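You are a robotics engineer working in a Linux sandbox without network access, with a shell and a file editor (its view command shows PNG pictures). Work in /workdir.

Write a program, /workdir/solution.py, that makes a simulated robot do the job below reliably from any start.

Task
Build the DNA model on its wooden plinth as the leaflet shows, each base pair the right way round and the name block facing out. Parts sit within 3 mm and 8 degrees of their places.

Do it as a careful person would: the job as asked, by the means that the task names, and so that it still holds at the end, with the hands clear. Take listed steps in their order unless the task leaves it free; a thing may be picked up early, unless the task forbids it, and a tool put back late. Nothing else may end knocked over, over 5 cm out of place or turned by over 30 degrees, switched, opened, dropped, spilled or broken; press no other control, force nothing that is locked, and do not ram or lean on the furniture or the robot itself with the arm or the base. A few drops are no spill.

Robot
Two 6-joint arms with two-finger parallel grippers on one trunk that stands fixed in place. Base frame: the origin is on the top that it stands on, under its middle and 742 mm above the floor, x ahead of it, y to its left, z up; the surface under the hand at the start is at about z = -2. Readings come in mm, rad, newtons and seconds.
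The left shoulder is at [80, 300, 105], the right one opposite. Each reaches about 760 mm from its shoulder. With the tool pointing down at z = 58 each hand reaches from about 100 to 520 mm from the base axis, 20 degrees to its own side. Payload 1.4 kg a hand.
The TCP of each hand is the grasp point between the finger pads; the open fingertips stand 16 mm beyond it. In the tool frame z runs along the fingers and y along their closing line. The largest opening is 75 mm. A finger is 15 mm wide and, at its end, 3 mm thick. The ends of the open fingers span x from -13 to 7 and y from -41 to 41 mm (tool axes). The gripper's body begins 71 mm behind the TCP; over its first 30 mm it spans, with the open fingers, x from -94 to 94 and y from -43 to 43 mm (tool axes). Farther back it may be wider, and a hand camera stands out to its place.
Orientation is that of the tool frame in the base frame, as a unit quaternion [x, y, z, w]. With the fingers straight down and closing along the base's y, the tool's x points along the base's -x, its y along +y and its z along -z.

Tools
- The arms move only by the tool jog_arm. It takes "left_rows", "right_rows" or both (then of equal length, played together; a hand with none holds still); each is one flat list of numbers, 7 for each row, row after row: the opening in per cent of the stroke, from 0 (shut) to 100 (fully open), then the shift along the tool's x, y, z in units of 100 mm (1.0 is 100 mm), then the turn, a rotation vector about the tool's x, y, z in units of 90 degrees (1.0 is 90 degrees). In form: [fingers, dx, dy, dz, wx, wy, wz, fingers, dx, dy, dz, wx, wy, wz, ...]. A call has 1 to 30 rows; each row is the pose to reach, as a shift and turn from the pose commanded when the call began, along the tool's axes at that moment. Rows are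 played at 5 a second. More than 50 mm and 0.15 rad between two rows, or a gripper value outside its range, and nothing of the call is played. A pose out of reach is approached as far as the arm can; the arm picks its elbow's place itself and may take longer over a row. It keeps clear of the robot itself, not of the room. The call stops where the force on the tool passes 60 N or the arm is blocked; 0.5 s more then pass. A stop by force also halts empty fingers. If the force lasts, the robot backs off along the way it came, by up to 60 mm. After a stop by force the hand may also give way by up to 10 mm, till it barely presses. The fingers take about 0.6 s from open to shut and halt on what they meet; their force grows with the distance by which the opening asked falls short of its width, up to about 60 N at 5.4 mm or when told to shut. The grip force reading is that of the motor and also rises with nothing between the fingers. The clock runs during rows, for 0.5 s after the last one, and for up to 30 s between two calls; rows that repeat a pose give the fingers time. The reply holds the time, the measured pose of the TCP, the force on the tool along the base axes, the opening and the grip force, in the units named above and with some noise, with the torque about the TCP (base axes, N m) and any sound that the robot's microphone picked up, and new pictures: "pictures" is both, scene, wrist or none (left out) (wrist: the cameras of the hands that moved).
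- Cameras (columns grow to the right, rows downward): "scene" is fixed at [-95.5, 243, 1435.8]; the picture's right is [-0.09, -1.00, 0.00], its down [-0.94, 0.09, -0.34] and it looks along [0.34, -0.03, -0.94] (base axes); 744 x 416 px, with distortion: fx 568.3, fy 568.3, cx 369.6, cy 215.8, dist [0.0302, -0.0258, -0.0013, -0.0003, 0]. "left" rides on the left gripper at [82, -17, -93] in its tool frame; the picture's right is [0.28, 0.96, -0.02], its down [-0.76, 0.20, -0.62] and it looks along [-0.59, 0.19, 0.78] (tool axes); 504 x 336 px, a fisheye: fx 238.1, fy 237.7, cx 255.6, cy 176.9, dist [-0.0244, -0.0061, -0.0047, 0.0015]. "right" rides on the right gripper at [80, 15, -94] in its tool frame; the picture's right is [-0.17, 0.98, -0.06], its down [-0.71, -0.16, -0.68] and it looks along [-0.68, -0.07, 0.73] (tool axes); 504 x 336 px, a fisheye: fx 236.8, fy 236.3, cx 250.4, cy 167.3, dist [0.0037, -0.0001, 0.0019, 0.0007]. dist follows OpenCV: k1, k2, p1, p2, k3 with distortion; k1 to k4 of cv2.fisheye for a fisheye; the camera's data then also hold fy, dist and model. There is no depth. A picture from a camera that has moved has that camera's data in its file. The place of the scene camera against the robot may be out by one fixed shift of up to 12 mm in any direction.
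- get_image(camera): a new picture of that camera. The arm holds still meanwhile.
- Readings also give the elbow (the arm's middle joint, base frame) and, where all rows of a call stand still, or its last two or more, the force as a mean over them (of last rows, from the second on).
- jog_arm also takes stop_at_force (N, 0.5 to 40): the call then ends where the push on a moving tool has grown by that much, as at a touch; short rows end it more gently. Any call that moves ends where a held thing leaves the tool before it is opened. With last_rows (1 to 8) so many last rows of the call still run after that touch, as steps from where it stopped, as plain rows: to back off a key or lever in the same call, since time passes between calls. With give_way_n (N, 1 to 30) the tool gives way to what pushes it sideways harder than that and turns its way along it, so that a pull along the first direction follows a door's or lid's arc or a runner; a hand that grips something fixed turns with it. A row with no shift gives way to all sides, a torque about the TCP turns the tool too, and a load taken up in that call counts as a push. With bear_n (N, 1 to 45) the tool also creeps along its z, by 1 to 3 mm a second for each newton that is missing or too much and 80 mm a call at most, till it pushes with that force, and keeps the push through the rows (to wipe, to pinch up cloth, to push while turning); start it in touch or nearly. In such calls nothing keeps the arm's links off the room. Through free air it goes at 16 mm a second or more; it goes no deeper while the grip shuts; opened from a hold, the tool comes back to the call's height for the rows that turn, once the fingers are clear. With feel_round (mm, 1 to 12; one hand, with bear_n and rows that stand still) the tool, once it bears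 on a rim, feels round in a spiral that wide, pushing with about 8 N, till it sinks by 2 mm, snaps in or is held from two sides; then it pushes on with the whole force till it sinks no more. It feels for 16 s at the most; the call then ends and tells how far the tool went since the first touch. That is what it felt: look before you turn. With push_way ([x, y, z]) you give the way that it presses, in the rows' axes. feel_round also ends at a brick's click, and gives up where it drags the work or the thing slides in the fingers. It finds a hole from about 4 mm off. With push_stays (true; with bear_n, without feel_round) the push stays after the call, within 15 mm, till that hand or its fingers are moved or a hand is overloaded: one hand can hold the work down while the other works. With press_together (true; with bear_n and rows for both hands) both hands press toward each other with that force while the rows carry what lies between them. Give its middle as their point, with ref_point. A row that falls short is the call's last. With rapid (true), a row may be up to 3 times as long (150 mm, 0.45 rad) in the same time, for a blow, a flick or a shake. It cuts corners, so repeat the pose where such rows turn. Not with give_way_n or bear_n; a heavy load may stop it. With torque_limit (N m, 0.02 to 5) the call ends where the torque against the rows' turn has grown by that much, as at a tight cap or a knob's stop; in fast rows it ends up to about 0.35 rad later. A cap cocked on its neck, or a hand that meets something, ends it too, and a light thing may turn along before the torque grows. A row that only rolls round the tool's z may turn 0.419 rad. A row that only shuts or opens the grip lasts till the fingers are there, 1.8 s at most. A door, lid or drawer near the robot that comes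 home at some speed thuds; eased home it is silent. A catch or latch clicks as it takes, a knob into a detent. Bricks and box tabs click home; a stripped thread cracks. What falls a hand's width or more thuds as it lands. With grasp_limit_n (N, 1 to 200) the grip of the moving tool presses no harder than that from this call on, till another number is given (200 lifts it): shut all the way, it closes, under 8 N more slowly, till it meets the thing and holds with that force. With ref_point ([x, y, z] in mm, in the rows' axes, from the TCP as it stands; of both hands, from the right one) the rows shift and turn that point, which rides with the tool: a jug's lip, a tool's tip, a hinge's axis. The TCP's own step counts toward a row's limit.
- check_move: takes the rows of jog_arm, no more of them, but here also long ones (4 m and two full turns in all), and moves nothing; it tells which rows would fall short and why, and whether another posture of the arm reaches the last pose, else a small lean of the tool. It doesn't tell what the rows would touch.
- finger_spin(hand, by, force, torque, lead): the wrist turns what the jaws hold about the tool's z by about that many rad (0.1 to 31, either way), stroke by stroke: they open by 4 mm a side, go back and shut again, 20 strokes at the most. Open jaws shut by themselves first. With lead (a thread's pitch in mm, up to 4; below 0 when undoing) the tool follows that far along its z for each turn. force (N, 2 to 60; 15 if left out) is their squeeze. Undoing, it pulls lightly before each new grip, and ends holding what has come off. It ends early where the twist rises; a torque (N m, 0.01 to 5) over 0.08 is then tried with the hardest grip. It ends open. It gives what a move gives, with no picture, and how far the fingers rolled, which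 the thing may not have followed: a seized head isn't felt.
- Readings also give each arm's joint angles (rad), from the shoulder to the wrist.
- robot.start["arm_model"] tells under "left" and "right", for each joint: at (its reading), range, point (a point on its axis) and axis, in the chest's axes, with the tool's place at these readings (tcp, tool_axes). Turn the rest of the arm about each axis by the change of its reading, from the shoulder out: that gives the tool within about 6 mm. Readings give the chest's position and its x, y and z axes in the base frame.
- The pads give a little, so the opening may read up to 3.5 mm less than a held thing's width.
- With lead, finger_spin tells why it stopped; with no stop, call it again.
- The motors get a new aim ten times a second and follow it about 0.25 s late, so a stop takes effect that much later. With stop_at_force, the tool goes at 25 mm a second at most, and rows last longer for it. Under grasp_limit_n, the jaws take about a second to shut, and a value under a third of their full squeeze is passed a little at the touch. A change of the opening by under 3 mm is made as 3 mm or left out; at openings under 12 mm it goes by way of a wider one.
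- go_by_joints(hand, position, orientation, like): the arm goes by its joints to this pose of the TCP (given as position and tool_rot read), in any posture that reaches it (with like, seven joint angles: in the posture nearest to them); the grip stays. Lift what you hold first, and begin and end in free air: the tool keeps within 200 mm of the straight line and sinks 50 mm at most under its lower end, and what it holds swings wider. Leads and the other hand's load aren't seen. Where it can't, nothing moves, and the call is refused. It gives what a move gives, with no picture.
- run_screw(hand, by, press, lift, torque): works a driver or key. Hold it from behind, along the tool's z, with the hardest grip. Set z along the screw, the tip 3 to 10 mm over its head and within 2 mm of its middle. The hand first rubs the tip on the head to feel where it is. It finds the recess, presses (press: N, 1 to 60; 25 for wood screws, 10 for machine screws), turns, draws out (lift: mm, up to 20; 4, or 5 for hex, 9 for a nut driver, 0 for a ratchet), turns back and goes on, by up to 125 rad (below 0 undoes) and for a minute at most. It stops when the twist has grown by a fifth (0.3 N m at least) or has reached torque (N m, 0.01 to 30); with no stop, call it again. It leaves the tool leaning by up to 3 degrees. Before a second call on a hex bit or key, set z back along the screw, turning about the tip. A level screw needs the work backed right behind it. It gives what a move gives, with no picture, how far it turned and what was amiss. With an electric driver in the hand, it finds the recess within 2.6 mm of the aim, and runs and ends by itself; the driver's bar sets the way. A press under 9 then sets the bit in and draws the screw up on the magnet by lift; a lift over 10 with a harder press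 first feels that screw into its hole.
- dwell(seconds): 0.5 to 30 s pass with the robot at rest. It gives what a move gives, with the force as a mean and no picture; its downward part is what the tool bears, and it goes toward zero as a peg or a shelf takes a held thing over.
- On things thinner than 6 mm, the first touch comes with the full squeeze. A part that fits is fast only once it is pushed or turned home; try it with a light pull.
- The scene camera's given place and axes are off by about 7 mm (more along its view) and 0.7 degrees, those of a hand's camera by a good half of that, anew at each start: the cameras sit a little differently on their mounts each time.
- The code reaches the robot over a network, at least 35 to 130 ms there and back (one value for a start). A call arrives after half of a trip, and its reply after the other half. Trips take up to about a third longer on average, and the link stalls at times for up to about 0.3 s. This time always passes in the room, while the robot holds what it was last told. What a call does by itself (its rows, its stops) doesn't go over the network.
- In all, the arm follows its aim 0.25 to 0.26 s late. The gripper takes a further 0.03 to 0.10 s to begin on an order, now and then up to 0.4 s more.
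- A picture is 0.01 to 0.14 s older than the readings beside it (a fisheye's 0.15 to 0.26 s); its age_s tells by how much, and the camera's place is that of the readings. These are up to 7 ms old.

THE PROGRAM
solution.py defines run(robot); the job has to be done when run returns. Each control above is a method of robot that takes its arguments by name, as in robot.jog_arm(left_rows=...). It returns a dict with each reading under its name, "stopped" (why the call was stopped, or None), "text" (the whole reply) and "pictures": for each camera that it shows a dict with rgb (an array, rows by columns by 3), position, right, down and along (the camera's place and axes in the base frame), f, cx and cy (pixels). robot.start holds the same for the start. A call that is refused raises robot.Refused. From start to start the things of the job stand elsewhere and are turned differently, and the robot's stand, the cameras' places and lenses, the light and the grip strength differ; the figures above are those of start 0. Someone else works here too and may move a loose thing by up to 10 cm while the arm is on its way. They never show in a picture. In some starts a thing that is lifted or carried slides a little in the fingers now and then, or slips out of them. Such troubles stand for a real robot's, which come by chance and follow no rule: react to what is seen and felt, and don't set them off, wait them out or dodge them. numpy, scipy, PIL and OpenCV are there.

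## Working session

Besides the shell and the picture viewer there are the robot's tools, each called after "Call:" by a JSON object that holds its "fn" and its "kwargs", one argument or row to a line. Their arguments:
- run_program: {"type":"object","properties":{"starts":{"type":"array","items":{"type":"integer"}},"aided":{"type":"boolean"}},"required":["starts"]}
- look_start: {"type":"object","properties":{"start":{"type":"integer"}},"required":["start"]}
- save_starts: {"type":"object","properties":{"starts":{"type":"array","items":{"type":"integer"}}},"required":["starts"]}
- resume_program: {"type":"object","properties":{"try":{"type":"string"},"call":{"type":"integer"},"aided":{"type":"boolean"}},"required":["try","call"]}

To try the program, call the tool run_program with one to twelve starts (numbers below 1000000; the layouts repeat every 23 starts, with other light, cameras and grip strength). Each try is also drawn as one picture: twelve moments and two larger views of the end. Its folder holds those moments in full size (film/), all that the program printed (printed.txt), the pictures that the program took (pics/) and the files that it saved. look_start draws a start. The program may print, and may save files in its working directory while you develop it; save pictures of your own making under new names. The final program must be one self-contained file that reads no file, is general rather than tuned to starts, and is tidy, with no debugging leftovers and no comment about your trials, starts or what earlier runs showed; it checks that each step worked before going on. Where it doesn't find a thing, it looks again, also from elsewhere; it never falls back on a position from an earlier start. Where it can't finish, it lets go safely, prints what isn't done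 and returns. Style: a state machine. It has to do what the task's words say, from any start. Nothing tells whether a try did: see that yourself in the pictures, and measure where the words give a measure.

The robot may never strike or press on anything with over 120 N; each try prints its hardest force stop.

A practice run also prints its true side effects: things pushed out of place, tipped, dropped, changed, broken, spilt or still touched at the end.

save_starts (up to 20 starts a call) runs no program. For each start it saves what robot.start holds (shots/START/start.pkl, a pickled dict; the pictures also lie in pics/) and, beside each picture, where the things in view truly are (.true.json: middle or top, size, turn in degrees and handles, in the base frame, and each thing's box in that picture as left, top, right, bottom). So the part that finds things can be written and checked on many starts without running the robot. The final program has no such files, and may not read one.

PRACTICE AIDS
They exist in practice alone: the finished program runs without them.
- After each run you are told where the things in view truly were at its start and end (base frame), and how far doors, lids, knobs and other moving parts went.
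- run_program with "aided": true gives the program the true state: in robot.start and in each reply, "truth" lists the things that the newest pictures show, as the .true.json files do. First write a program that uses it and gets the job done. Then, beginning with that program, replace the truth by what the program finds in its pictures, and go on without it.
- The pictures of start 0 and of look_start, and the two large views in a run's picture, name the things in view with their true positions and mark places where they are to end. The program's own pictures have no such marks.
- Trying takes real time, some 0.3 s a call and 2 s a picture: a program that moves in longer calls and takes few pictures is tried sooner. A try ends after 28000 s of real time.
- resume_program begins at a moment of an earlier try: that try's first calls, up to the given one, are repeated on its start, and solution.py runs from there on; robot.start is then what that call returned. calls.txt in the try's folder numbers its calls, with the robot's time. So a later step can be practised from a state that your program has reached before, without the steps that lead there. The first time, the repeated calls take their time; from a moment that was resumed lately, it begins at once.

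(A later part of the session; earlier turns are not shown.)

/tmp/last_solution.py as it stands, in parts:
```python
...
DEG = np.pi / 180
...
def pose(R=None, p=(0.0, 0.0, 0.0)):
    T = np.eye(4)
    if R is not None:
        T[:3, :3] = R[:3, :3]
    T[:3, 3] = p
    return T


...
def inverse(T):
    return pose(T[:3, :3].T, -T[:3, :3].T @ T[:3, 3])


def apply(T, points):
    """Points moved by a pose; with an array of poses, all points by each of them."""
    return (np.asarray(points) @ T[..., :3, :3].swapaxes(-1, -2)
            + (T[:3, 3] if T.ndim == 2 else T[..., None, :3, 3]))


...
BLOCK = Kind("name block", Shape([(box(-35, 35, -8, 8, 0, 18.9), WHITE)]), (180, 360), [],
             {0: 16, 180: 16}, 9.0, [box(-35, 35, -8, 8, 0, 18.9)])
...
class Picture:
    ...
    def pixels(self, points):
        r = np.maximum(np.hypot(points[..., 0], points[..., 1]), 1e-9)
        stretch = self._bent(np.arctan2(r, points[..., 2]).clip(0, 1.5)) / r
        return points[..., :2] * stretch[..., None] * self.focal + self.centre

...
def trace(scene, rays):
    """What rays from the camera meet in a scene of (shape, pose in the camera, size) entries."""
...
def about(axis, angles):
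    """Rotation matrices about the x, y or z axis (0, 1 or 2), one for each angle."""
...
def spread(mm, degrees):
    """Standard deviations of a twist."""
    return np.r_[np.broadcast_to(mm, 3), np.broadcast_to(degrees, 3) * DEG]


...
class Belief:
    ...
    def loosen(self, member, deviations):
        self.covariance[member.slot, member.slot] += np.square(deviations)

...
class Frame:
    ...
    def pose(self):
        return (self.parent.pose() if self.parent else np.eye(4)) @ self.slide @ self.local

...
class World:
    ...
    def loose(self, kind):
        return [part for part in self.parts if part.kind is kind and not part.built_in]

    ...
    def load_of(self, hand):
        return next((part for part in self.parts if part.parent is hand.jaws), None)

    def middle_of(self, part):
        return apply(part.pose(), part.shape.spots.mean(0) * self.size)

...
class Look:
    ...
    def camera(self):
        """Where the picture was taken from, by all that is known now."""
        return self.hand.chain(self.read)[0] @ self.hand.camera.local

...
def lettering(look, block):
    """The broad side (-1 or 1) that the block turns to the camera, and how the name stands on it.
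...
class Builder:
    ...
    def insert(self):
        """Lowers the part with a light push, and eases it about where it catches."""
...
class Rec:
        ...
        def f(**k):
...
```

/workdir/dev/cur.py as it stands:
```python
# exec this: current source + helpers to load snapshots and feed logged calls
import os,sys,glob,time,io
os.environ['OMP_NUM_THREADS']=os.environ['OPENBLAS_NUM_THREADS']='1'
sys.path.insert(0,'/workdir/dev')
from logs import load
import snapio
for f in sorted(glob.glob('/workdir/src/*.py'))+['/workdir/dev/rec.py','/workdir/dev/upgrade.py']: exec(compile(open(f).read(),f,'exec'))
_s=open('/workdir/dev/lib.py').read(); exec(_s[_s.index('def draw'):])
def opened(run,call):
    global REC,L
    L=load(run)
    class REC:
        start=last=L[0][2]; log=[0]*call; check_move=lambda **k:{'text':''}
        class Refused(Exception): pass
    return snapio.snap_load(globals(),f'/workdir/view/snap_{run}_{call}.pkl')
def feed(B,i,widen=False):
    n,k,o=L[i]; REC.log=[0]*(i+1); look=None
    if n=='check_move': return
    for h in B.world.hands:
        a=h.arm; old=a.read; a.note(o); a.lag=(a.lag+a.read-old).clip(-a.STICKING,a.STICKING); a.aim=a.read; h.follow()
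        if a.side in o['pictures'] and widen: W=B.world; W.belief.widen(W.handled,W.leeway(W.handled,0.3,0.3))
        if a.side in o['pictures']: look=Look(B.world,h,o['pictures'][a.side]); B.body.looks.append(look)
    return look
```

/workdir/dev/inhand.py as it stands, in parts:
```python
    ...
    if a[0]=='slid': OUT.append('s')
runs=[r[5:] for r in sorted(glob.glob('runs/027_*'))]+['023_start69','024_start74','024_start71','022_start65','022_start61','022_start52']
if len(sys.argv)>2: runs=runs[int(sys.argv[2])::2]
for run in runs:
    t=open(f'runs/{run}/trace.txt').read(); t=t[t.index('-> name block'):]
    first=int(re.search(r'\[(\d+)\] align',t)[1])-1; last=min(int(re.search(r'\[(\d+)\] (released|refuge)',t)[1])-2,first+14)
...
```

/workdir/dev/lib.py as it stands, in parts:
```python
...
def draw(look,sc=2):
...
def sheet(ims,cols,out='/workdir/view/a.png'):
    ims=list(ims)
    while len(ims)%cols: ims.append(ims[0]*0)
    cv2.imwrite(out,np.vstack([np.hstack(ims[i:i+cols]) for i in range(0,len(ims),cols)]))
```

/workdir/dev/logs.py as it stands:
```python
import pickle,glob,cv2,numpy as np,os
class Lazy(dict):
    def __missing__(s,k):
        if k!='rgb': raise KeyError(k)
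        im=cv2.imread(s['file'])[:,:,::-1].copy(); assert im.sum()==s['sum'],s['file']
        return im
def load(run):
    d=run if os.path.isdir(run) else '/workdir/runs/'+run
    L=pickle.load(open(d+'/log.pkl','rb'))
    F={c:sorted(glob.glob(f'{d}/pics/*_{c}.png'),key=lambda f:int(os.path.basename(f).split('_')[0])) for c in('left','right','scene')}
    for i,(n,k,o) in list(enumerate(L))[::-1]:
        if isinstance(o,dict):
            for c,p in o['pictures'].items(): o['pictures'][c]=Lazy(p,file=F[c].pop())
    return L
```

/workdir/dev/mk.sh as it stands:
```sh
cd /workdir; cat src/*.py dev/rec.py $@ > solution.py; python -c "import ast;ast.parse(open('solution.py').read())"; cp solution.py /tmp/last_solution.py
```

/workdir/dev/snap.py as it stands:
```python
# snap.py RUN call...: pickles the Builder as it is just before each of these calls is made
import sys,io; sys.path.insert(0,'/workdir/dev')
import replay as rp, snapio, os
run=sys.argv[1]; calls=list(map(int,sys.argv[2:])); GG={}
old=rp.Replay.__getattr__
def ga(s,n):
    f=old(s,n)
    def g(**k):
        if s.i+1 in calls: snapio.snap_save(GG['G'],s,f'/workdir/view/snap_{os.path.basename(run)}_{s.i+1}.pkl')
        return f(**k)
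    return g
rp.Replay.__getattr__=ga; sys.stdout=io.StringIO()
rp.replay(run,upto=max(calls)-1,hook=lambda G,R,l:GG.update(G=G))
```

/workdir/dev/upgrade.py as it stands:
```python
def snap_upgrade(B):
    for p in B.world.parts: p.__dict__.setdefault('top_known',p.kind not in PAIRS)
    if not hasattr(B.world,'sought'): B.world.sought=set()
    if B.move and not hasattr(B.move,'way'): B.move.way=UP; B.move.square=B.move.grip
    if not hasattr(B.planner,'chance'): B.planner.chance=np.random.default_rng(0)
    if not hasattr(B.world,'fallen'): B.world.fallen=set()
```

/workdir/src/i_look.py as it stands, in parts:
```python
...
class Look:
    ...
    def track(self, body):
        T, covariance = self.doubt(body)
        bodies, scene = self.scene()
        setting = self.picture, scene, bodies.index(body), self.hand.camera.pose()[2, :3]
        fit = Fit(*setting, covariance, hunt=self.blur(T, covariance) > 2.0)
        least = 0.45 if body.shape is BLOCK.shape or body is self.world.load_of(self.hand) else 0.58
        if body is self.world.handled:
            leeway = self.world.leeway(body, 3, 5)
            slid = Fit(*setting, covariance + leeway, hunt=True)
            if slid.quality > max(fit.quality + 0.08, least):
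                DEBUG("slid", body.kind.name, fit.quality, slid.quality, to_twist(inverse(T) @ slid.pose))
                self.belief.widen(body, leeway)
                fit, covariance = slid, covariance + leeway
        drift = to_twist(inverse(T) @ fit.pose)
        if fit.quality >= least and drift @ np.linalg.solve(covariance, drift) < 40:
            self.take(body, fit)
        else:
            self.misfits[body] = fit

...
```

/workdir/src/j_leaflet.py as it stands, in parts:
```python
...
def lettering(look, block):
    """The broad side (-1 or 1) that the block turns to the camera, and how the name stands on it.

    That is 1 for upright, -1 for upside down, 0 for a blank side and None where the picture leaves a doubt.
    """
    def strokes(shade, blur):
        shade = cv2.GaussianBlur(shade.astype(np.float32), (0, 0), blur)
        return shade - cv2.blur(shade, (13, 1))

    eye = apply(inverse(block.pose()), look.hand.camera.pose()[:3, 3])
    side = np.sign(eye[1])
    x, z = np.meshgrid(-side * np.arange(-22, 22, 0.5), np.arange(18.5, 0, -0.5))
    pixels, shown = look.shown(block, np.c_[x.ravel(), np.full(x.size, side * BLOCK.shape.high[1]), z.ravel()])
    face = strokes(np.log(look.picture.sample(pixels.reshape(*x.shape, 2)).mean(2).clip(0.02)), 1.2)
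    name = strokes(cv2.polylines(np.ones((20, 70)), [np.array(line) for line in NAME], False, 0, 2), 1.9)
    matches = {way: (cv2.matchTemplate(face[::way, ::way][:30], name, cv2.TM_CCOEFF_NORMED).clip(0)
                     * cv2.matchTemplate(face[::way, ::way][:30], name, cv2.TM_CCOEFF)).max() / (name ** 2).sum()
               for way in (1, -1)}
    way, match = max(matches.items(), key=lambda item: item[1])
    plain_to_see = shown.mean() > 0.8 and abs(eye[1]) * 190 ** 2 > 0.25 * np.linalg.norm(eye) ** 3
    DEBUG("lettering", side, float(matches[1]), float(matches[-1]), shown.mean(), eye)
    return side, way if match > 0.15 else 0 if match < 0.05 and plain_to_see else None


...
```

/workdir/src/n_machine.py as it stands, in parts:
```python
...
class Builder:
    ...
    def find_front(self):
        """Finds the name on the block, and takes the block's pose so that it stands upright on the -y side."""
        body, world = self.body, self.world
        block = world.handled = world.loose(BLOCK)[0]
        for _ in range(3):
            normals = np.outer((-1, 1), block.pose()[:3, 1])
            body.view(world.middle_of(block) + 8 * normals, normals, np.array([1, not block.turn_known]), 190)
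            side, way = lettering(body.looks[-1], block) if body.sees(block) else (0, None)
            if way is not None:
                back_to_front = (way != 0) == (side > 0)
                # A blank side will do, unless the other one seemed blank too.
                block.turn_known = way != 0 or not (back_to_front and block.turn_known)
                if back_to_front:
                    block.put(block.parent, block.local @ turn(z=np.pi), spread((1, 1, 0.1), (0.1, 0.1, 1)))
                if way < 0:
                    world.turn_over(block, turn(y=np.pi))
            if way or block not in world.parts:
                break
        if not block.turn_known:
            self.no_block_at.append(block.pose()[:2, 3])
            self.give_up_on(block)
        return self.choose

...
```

```bash
cd /workdir && cat > /tmp/e.py <<'E'
import sys; sys.path.insert(0,'dev'); from ed import *
sub('i','''        least = 0.45 if body.shape is BLOCK.shape or body is self.world.load_of(self.hand) else 0.58
''','''        pale, held = body.shape is BLOCK.shape, body is self.world.load_of(self.hand)
        # The held block hardly shows against its frame, whose edges could pass for a slide in the fingers.
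        least, least_slid = (0.33, 0.72) if pale and held else (0.45, 0.45) if pale or held else (0.58, 0.58)
''')
sub('i','max(fit.quality + 0.08, least)','max(fit.quality + 0.08, least_slid)')
E
python /tmp/e.py; (python dev/inhand.py t 0 & python dev/inhand.py t 1; wait) 2>&1 | sort; python dev/snap.py runs/027_start83 66 73 >/dev/null;  cat > /tmp/a.py <<'E'
exec(open('dev/cur.py').read())
B=opened('027_start83',73); W=B.world; ims=[]
for i in (73,75,77):
    lk=feed(B,i,True); b=W.loose(BLOCK)[0]; print(b.pose()[:3,3],[x for x in L[i][2]['truth'] if x['name']=='name block'])
    c=lk.picture.pixels(apply(inverse(lk.camera()),W.middle_of(b)))*3; im=draw(lk,3); x,y=np.clip(c.astype(int)-(200,180),0,(1112,648))
    ims.append(im[y:y+360,x:x+400])
sheet(ims,3)
E
python /tmp/a.py
```

```text
start52 s+4(90) s+4(91) +3(86) +4(94) +4(92) +4(87) +4(92) +4(89) 
start61 +4(92) +3(84) +4(82) s+3(87) +2(85) +2(90) 
start65 +3(91) +4(91) +3(89) +4(91) 
start69 s+2(76) +2(84) +1(82) s+1(75) +3(79) +3(63) +3(62) +3(70) +1(62) +2(57) +2(76) +2(79) +3(71) 
start71 +4(95) s+4(95) +4(96) +4(96) s+3(93) +3(94) 
start74 +3(76) +3(78) +3(40) 
start81 +4(94) s+5(75) +5(43) 
start82 +3(93) +4(98) +4(82) +5(83) +4(89) +4(87) 
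start83 +3(83) +3(71) +4(66) +4(50) +3(57) +2(64) +2(72) +2(76) +2(79) +2(80) +2(73) 
start84 +2(87) +3(63) +3(61) +4(56) +3(41) +3(56) 
start85 +3(91) +3(95) +3(85) 
start86 +3(91) +4(85) 
start87 s+3(92) +2(67) +3(73) +3(48) +3(54) +3(48) +3(53) +3(61) +3(65) +3(74) +3(53) +3(52) +3(48) 
start88 +3(96) +3(86) +3(87) 
start92 +3(79) +3(83) +3(96) 
start95 +1(61) -0(88) +1(78) +1(82) +1(82) +1(65) +2(75) 
start97 -1(59) -0(45) -1(52) -0(37) -1(44) -1(50) -1(43) -0(57) -0(59) -1(42) -2(53) 
start98 +3(69) +3(80) +3(48) 
[459.65 399.27  -4.46] [{'name': 'name block', 'centre': [447.0, 421.0, 5.0], 'size': [65.0, 15.0, 19.0], 'yaw': -59.0, 'tilt': 0, 'foot_top_z': [-4.0, 14.0]}]
[459.76 399.38  -4.45] [{'name': 'name block', 'centre': [447.0, 421.0, 5.0], 'size': [65.0, 15.0, 19.0], 'yaw': -59.0, 'tilt': 0, 'foot_top_z': [-4.0, 14.0]}]
[459.85 399.49  -4.45] [{'name': 'name block', 'centre': [447.0, 421.0, 5.0], 'size': [65.0, 15.0, 19.0], 'yaw': -59.0, 'tilt': 0, 'foot_top_z': [-4.0, 14.0]}]
```

View /workdir/view/a.png

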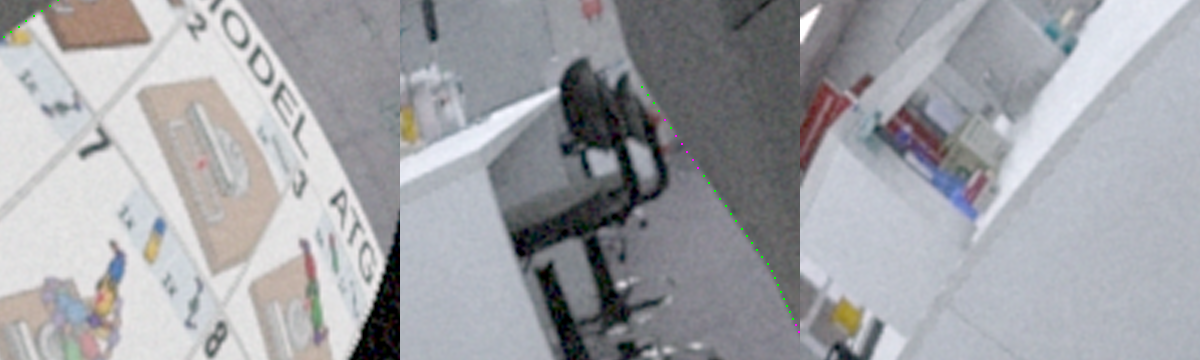

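```bash
cd /workdir && cat > /tmp/e.py <<'E'
import sys; sys.path.insert(0,'dev'); from ed import *
sub('j','np.arange(-22, 22, 0.5)','np.arange(-30, 30, 0.5)')
sub('n','''            normals = np.outer((-1, 1), block.pose()[:3, 1])
''','''            # Its long edges fit wherever it is along its length.
            world.belief.loosen(block, spread((6, 0, 0), 0))
            normals = np.outer((-1, 1), block.pose()[:3, 1])
''')
E
python /tmp/e.py; cat > dev/letter.py <<'E'
# python dev/letter.py snap|t half: lettering verdicts and block errors in the find_front views
import sys,re,subprocess
exec(open('dev/cur.py').read())
def DEBUG(*a):
    if a[0]=='lettering': OUT.append('%.2f/%.2f'%a[2:4])
runs=[r[5:] for r in sorted(glob.glob('runs/027_*')+glob.glob('runs/025_*'))]
for run in runs[int(sys.argv[2])::2]:
    t=open(f'runs/{run}/trace.txt').read(); calls=[int(c) for c in re.findall(r'\[(\d+)\] lettering',t if run=='027_start83' else t[:t.index('MOVE')])]
    if sys.argv[1]=='snap': subprocess.run(['python','dev/snap.py','runs/'+run,*map(str,calls)],capture_output=True); continue
    OUT=[]
    for i in calls:
        B=opened(run,i); W=B.world; b=W.handled; W.belief.loosen(b,spread((6,0,0),0)); lk=feed(B,i,True)
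        tr={x['name']:x for x in L[i][2]['truth']}['name block']; f=lk.fits.get(b) or lk.misfits.get(b)
        front=((lk.camera()[:3,3]-tr['centre'])@about(2,tr['yaw']*DEG))[1]<0
        OUT.append('| %s q%.0f e%.0f'%('NAME' if front else 'blank',f.quality*100,apply(inverse(b.pose()),np.array(tr['centre']))[0])); OUT.append(str(lettering(lk,b)[1]))
    print(run[9:],*OUT)
E
(python dev/letter.py snap 0 & python dev/letter.py snap 1; wait); (python dev/letter.py t 0 & python dev/letter.py t 1; wait) 2>&1 | sort
```

```text
70 | blank q83 e-0 0.00/0.01 0 | NAME q84 e1 0.78/0.20 1
72 | blank q93 e-1 0.01/0.01 0
76 | blank q82 e-1 0.00/0.00 0 | NAME q74 e-0 0.00/0.00 None | NAME q89 e-0 0.00/0.00 None
77 | NAME q77 e-1 0.86/0.23 1
78 | NAME q96 e0 0.96/0.24 1
79 | NAME q75 e0 0.81/0.22 1
81 | blank q70 e0 0.00/0.01 0 | NAME q81 e-1 0.63/0.15 1
82 | NAME q79 e-0 0.95/0.23 1
83 | NAME q93 e-1 0.65/0.19 1 | NAME q73 e1 0.64/0.17 1 | blank q77 e5 0.00/0.00 None | blank q87 e7 0.00/0.00 None
84 | blank q69 e-1 0.00/0.00 0 | NAME q85 e-1 0.28/0.06 1
85 | blank q73 e0 0.00/0.01 0 | NAME q91 e1 0.00/0.00 None | NAME q94 e1 0.00/0.00 None
86 | NAME q84 e0 0.71/0.20 1
87 | blank q85 e-1 0.01/0.01 0 | NAME q89 e-0 0.07/0.04 None | NAME q96 e0 0.05/0.02 None
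88 | blank q87 e1 0.00/0.01 0 | NAME q76 e-0 0.97/0.26 1
92 | NAME q95 e0 0.78/0.19 1
95 | blank q93 e-3 0.00/0.00 0
97 | NAME q38 e1 0.48/0.13 1
98 | blank q78 e-1 0.01/0.01 0 | NAME q100 e1 0.65/0.18 1
```

```bash
cd /workdir; for r in 82 98 86 85; do grep -v -e 'block guess' -e 'direct cost' -e approach -e align -e insert runs/027_start$r/trace.txt | cut -c1-150 | grep -B2 -A7 -m1 Setback; echo; done; grep -v -e 'direct cost' -e approach -e align runs/027_start83/trace.txt | cut -c1-120 | grep -B3 -A22 -m1 'Setback: the arm'
```

```text
STOPPED 221 stopped in row 8 (right hand): the held thing left the tool; the commanded pose is now the measured one
  TEXT 221 heard: thud
Setback: the arm was stopped: stopped in row 8 (right hand): the held thing left the tool; the commanded pose is now the measured one
  [221] LOSE A-T pair [324. -40. 147.] 60 
  [223] ADD A-T pair [338. -65.  -8.] 0.01 
[226] t=482 MOVE left A-T pair [338. -65.  -8.] -> base pair 7 w 22.6 lean -10
  [243] released [-0.21 -0.68  0.41] [ 0.1  -0.04 -0.11] [-0.3  1.2] F [-0.3  0.5 -0.1] q 0.96/146 0.93/144
[243] t=520 MOVE left rung [609. 377.  -8.] -> rung 8 w 10.4 lean -25
  [257] released [-0.34 -0.15 -0.11] [0.19 0.15 0.01] [0.09 0.9 ] F [-0.5  1.3 -2. ] q 0.85/219 0.93/98
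  [257] relay cost 3.26 direct 56.65 ideal 1.26 

STOPPED 263 stopped in row 13 (left hand): the held thing left the tool; the commanded pose is now the measured one
  TEXT 263 heard: thud
Setback: the arm was stopped: stopped in row 13 (left hand): the held thing left the tool; the commanded pose is now the measured one
  [263] LOSE A-T pair [341.  66. 222.] 89 
  [265] ADD A-T pair [317.  36.  -3.] 0.02 
[265] t=572 MOVE left A-T pair [317.  36.  -3.] -> base pair 8 w 22.0 lean -15
  [280] released [0.34 0.14 0.32] [0.09 0.14 0.02] [ 0.06 -0.5 ] F [-1.  -0.3 -0.5] q 0.90/120 0.85/142
  [280] relay cost 3.61 direct 13.78 ideal 1.25 
[280] t=602 MOVE right rung [ 448. -274.   -3.] -> [220.   0.] w 16.3 lean 0
  [292] slid rung 0.37 0.95 [-4.86 -0.22  0.19] [ 0.05 -0.04 -0.11] 

  [9] lettering -1.00 0.71 0.17 1.00 [ -23.44 -119.96  172.13] 
[9] t=26 MOVE left name block [419. -92.  -6.] -> name block w 16.3 lean -20
Setback: the arm was stopped: a row fell short
  [22] refuge [220. 660.] 0.00 0.00 
  [30] lettering -1.00 0.94 0.29 1.00 [  37.7  -127.49  102.62] 
[30] t=71 MOVE left name block [219. 659.  -6.] -> name block w 16.3 lean 10
  [32] slid name block 0.67 0.80 [-0.79  1.81 -0.31] [ 0.08 -0.    0.14] 
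  [44] released [ 0.27 -0.01  0.51] [-0.02  0.06  0.48] [  0.27 -54.13] F [ 0.8  0.  -0.1] q 0.87/77 0.93/603
[44] t=98 MOVE left rung [380. 315.  -6.] -> rung 1 w 16.3 lean 0
  [56] released [0.06 0.18 0.48] [ 0.09  0.14 -0.41] [0.12 0.15] F [ 0.3  0.2 -0.5] q 0.99/295 0.98/572

  [83] ADD A-T pair [422. 121.  -3.] 0.07 
  [83] LOSE A-T pair [428.  69.  -3.] 18 
Setback: the A-T pair is not where it was
[85] t=193 MOVE left A-T pair [422. 122.  -3.] -> base pair 2 w 23.1 lean -5
  [99] released [-0.18  0.24  0.1 ] [-0.24  0.38 -0.33] [ 0.42 -0.38] F [ 0.1 -0.3 -0.7] q 0.95/159 0.89/149
[99] t=220 MOVE left rung [501. 329.  -3.] -> rung 3 w 10.7 lean -10
  [112] released [ 0.02 -0.13 -0.26] [ 0.04 -0.19 -0.14] [ 0.29 -0.42] F [-1.6  0.4 -0.6] q 0.94/256 0.90/101
[112] t=246 MOVE left G-C pair [339. 401.  -3.] -> base pair 3 w 23.1 lean 0
  [125] released [ 0.3   0.19 -0.04] [ 0.17 -0.25 -0.39] [0.2  0.24] F [-0.5  0.3 -0.4] q 0.95/174 0.91/150
[125] t=276 MOVE left rung [303. 560.  -3.] -> rung 4 w 10.7 lean 0

  [352] slot 48.00 0.97 
[359] t=752 MOVE left cap [240.   1.  -5.] -> cap w 27.2 lean -10
STOPPED 368 stopped in row 5 (left hand): the held thing left the tool; the commanded pose is now the measured one
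Setback: the arm was stopped: stopped in row 5 (left hand): the held thing left the tool; the commanded pose is now the 
  [368] LOSE cap [234.  56. 116.] 19 
  [370] ADD cap [179.  52.  -5.] 0.01 
  [370] relay cost 2.56 direct inf ideal 0.42 
[370] t=774 MOVE right cap [179.  52.  -5.] -> [240.   0.] w 27.2 lean 0
  [382] slot -14.00 0.98 
[389] t=819 MOVE left cap [239.  -1.  -5.] -> cap w 27.2 lean -15
  [393] ADD cap [292.  42.  -4.] 0.03 
  [393] LOSE cap [239.  -1.  -5.] 5 
Setback: the cap is not where it was
  [395] relay cost 2.31 direct inf ideal 0.42 
[395] t=833 MOVE left cap [292.  42.  -5.] -> [280.  40.] w 27.2 lean 5
  [404] slot 12.00 0.95 
[411] t=867 MOVE left cap [280.  41.  -5.] -> cap w 27.2 lean -15
  [421] insert -3.00 [0.54 0.09 0.17] [-0.24  0.3   0.01] F [0.9 0.2 3.3] q 0.72/40 0.87/90
  [423] released [0.85 0.27 0.51] [-0.08 -0.02  0.43] [ 0.54 -1.08] F [0.6 0.1 1. ] q 0.84/70 0.89/97
  [423] thumb 34 -16.98 
  [428] thumb on [ 0.34  1.27 -1.97] [ 1.  -1.   3.8] 
  [430] insert -0.13 F [ 0.6  0.  -1.4] q 0.98/66 0.77/94
  [438] inspect [193, 43, 30, 14, 30, 15, 29, 17, 24, 15, 31, 21, 45, 11, 65, 48, 55, 37, 72, 76, 53] 
The model is built.
```

```bash
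cd /workdir && cat > /tmp/a.py <<'E'
exec(open('dev/cur.py').read())
L=load('027_start86')
for i,(n,k,o) in enumerate(L[:24]):
    if isinstance(o,dict) and 'out of reach' in o.get('text',''):
        print(i,n,[l for l in o['text'].split('\n') if 'reach' in l or 'left_joint' in l or 'left_pos' in l]); 
        if n=='jog_arm': print(np.reshape(k['left_rows'],(-1,7))[[0,1,-3,-2,-1]].round(2)); j=i
print([(i,L[i][0],L[i][2].get('left_joint angles')) for i in range(j-4,j+3)])
E
python /tmp/a.py; cat src/f_kinematics.py
```

```text
21 jog_arm ['left_position: [208.9, 204.4, 56.7]', 'left_joint angles: [0.581, -0.569, 0.0, 2.505, 0.85, 1.452, -0.518]', "left hand out of reach, approached as far as the arm can: row 4 (row 4: the arm would meet the robot's body; short by 5.0 mm and 0.0 rad)"]
[[ 0.   -0.    0.   -0.   -0.   -0.   -0.  ]
 [ 0.    0.   -0.    0.   -0.01 -0.   -0.  ]
 [ 0.    0.02 -0.01  0.04 -0.    0.   -0.  ]
 [ 0.    0.03 -0.01  0.05 -0.    0.   -0.  ]
 [ 0.    0.03 -0.01  0.06 -0.    0.   -0.  ]]
[(17, 'jog_arm', [0.897, 0.99, 0.0, 0.641, 1.206, 1.909, 0.929]), (18, 'check_move', None), (19, 'jog_arm', [0.569, -0.599, 0.0, 2.457, 0.904, 1.447, -0.524]), (20, 'jog_arm', [0.581, -0.569, 0.0, 2.505, 0.85, 1.452, -0.518]), (21, 'jog_arm', [0.581, -0.569, 0.0, 2.505, 0.85, 1.452, -0.518]), (22, 'jog_arm', [0.588, -0.583, 0.0, 2.435, 0.929, 1.454, -0.513]), (23, 'go_by_joints', [0.586, -0.585, 0.0, 2.436, 0.929, 1.452, -0.515])]
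# ---------------------------------------------------------------------------
# The arms' kinematics
# ---------------------------------------------------------------------------


def about(axis, angles):
    """Rotation matrices about the x, y or z axis (0, 1 or 2), one for each angle."""
    R = np.zeros(np.shape(angles) + (3, 3))
    a, b = (axis + 1) % 3, (axis + 2) % 3
    R[..., axis, axis] = 1.0
    R[..., a, a] = R[..., b, b] = np.cos(angles)
    R[..., b, a], R[..., a, b] = np.sin(angles), -np.sin(angles)
    return R


def poses(R, p):
    T = np.zeros(np.broadcast_shapes(R.shape[:-2], np.shape(p)[:-1]) + (4, 4))
    T[..., :3, :3], T[..., :3, 3], T[..., 3, 3] = R, p, 1.0
    return T


class Kinematics:
    """One arm, with the joints swing, shoulder, elbow, wrist, side and roll.

    All methods take a single posture or pose as well as an array of them.
    """

    AXES = (2, 1, 1, 1, 0, 2)

    def __init__(self, start, side):
        model, moving = start["arm_model"][side], [0, 1, 3, 4, 5, 6]
        chest = np.round(start["chest position"])
        point, axis = np.array(model["point"])[moving] + chest, np.array(model["axis"])[moving]
        u, _, vt = np.linalg.svd(np.transpose(model["tool_axes"]))
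        tool = pose(u @ vt, model["tcp"] + chest)
        centre = point[5] + axis[5] * ((point[4] - point[5]) @ axis[5])
        lengths = np.linalg.norm(np.diff([*point[1:4], centre], axis=0), axis=1)
        self.base = np.r_[point[0, :2], point[1, 2]]
        self.links = np.array([(np.linalg.norm(point[1] - self.base), 0, 0), *np.outer(lengths, UP),
                               (0, 0, 0), -apply(inverse(tool), centre)])
        posture = self.solve(tool)[0]
        sense = np.sign((self.chain(posture)[2] * axis).sum(1))
        travel = np.array(model["range"])[moving] - np.array(model["at"])[moving, None]
        self.low, self.high = np.sort(posture[:, None] + sense[:, None] * travel).T

    def chain(self, q):
        """The tool's pose, a point on each joint's axis, and the axes."""
        R, p, points, axes = np.eye(3), self.base + np.zeros(q.shape[:-1] + (3,)), [], []
        for joint, axis in enumerate(self.AXES):
            R = R @ about(axis, q[..., joint])
            points.append(p)
            axes.append(R[..., axis])
            p = p + R @ self.links[joint]
        return poses(R, p), np.stack(points, -2), np.stack(axes, -2)

    def tool(self, q):
        return self.chain(q)[0]

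    def jacobian(self, q, point):
        """How a point that rides with the tool shifts and turns with each joint."""
        _, points, axes = self.chain(q)
        return np.vstack([np.cross(axes, point - points).T, axes.T])

    def solve(self, T):
        """The posture for a pose of the tool, and by how many mm the arm is too short for it."""
        centre = T[..., :3, 3] - T[..., :3, :3] @ self.links[5] - self.base
        swing = np.arctan2(centre[..., 1], centre[..., 0])
        M = about(2, -swing) @ T[..., :3, :3]
        pitch = np.arctan2(M[..., 0, 2], M[..., 2, 2]) % (2 * np.pi)
        side, roll = -np.arcsin(M[..., 1, 2].clip(-1, 1)), np.arctan2(M[..., 1, 0], M[..., 1, 1])
        upper, fore, wrist = self.links[1:4, 2]
        out = np.hypot(centre[..., 0], centre[..., 1]) - self.links[0, 0] - wrist * np.sin(pitch)
        up = centre[..., 2] - wrist * np.cos(pitch)
        span = np.hypot(out, up)
        elbow = np.arccos(((span ** 2 - upper ** 2 - fore ** 2) / (2 * upper * fore)).clip(-1, 1))
        shoulder = np.arctan2(out, up) - np.arctan2(fore * np.sin(elbow), upper + fore * np.cos(elbow))
        q = np.stack([swing, shoulder, elbow, pitch - shoulder - elbow, side, roll], -1)
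        return q, np.maximum(span - upper - fore, 0.0)

    def slack(self, q):
        """The angle that is left to the nearest joint limit."""
        return np.minimum(q - self.low, self.high - q).min(-1)
```

```bash
cd /workdir && sh dev/mk.sh && python -c "import solution" && echo ok
```

```text
ok
```

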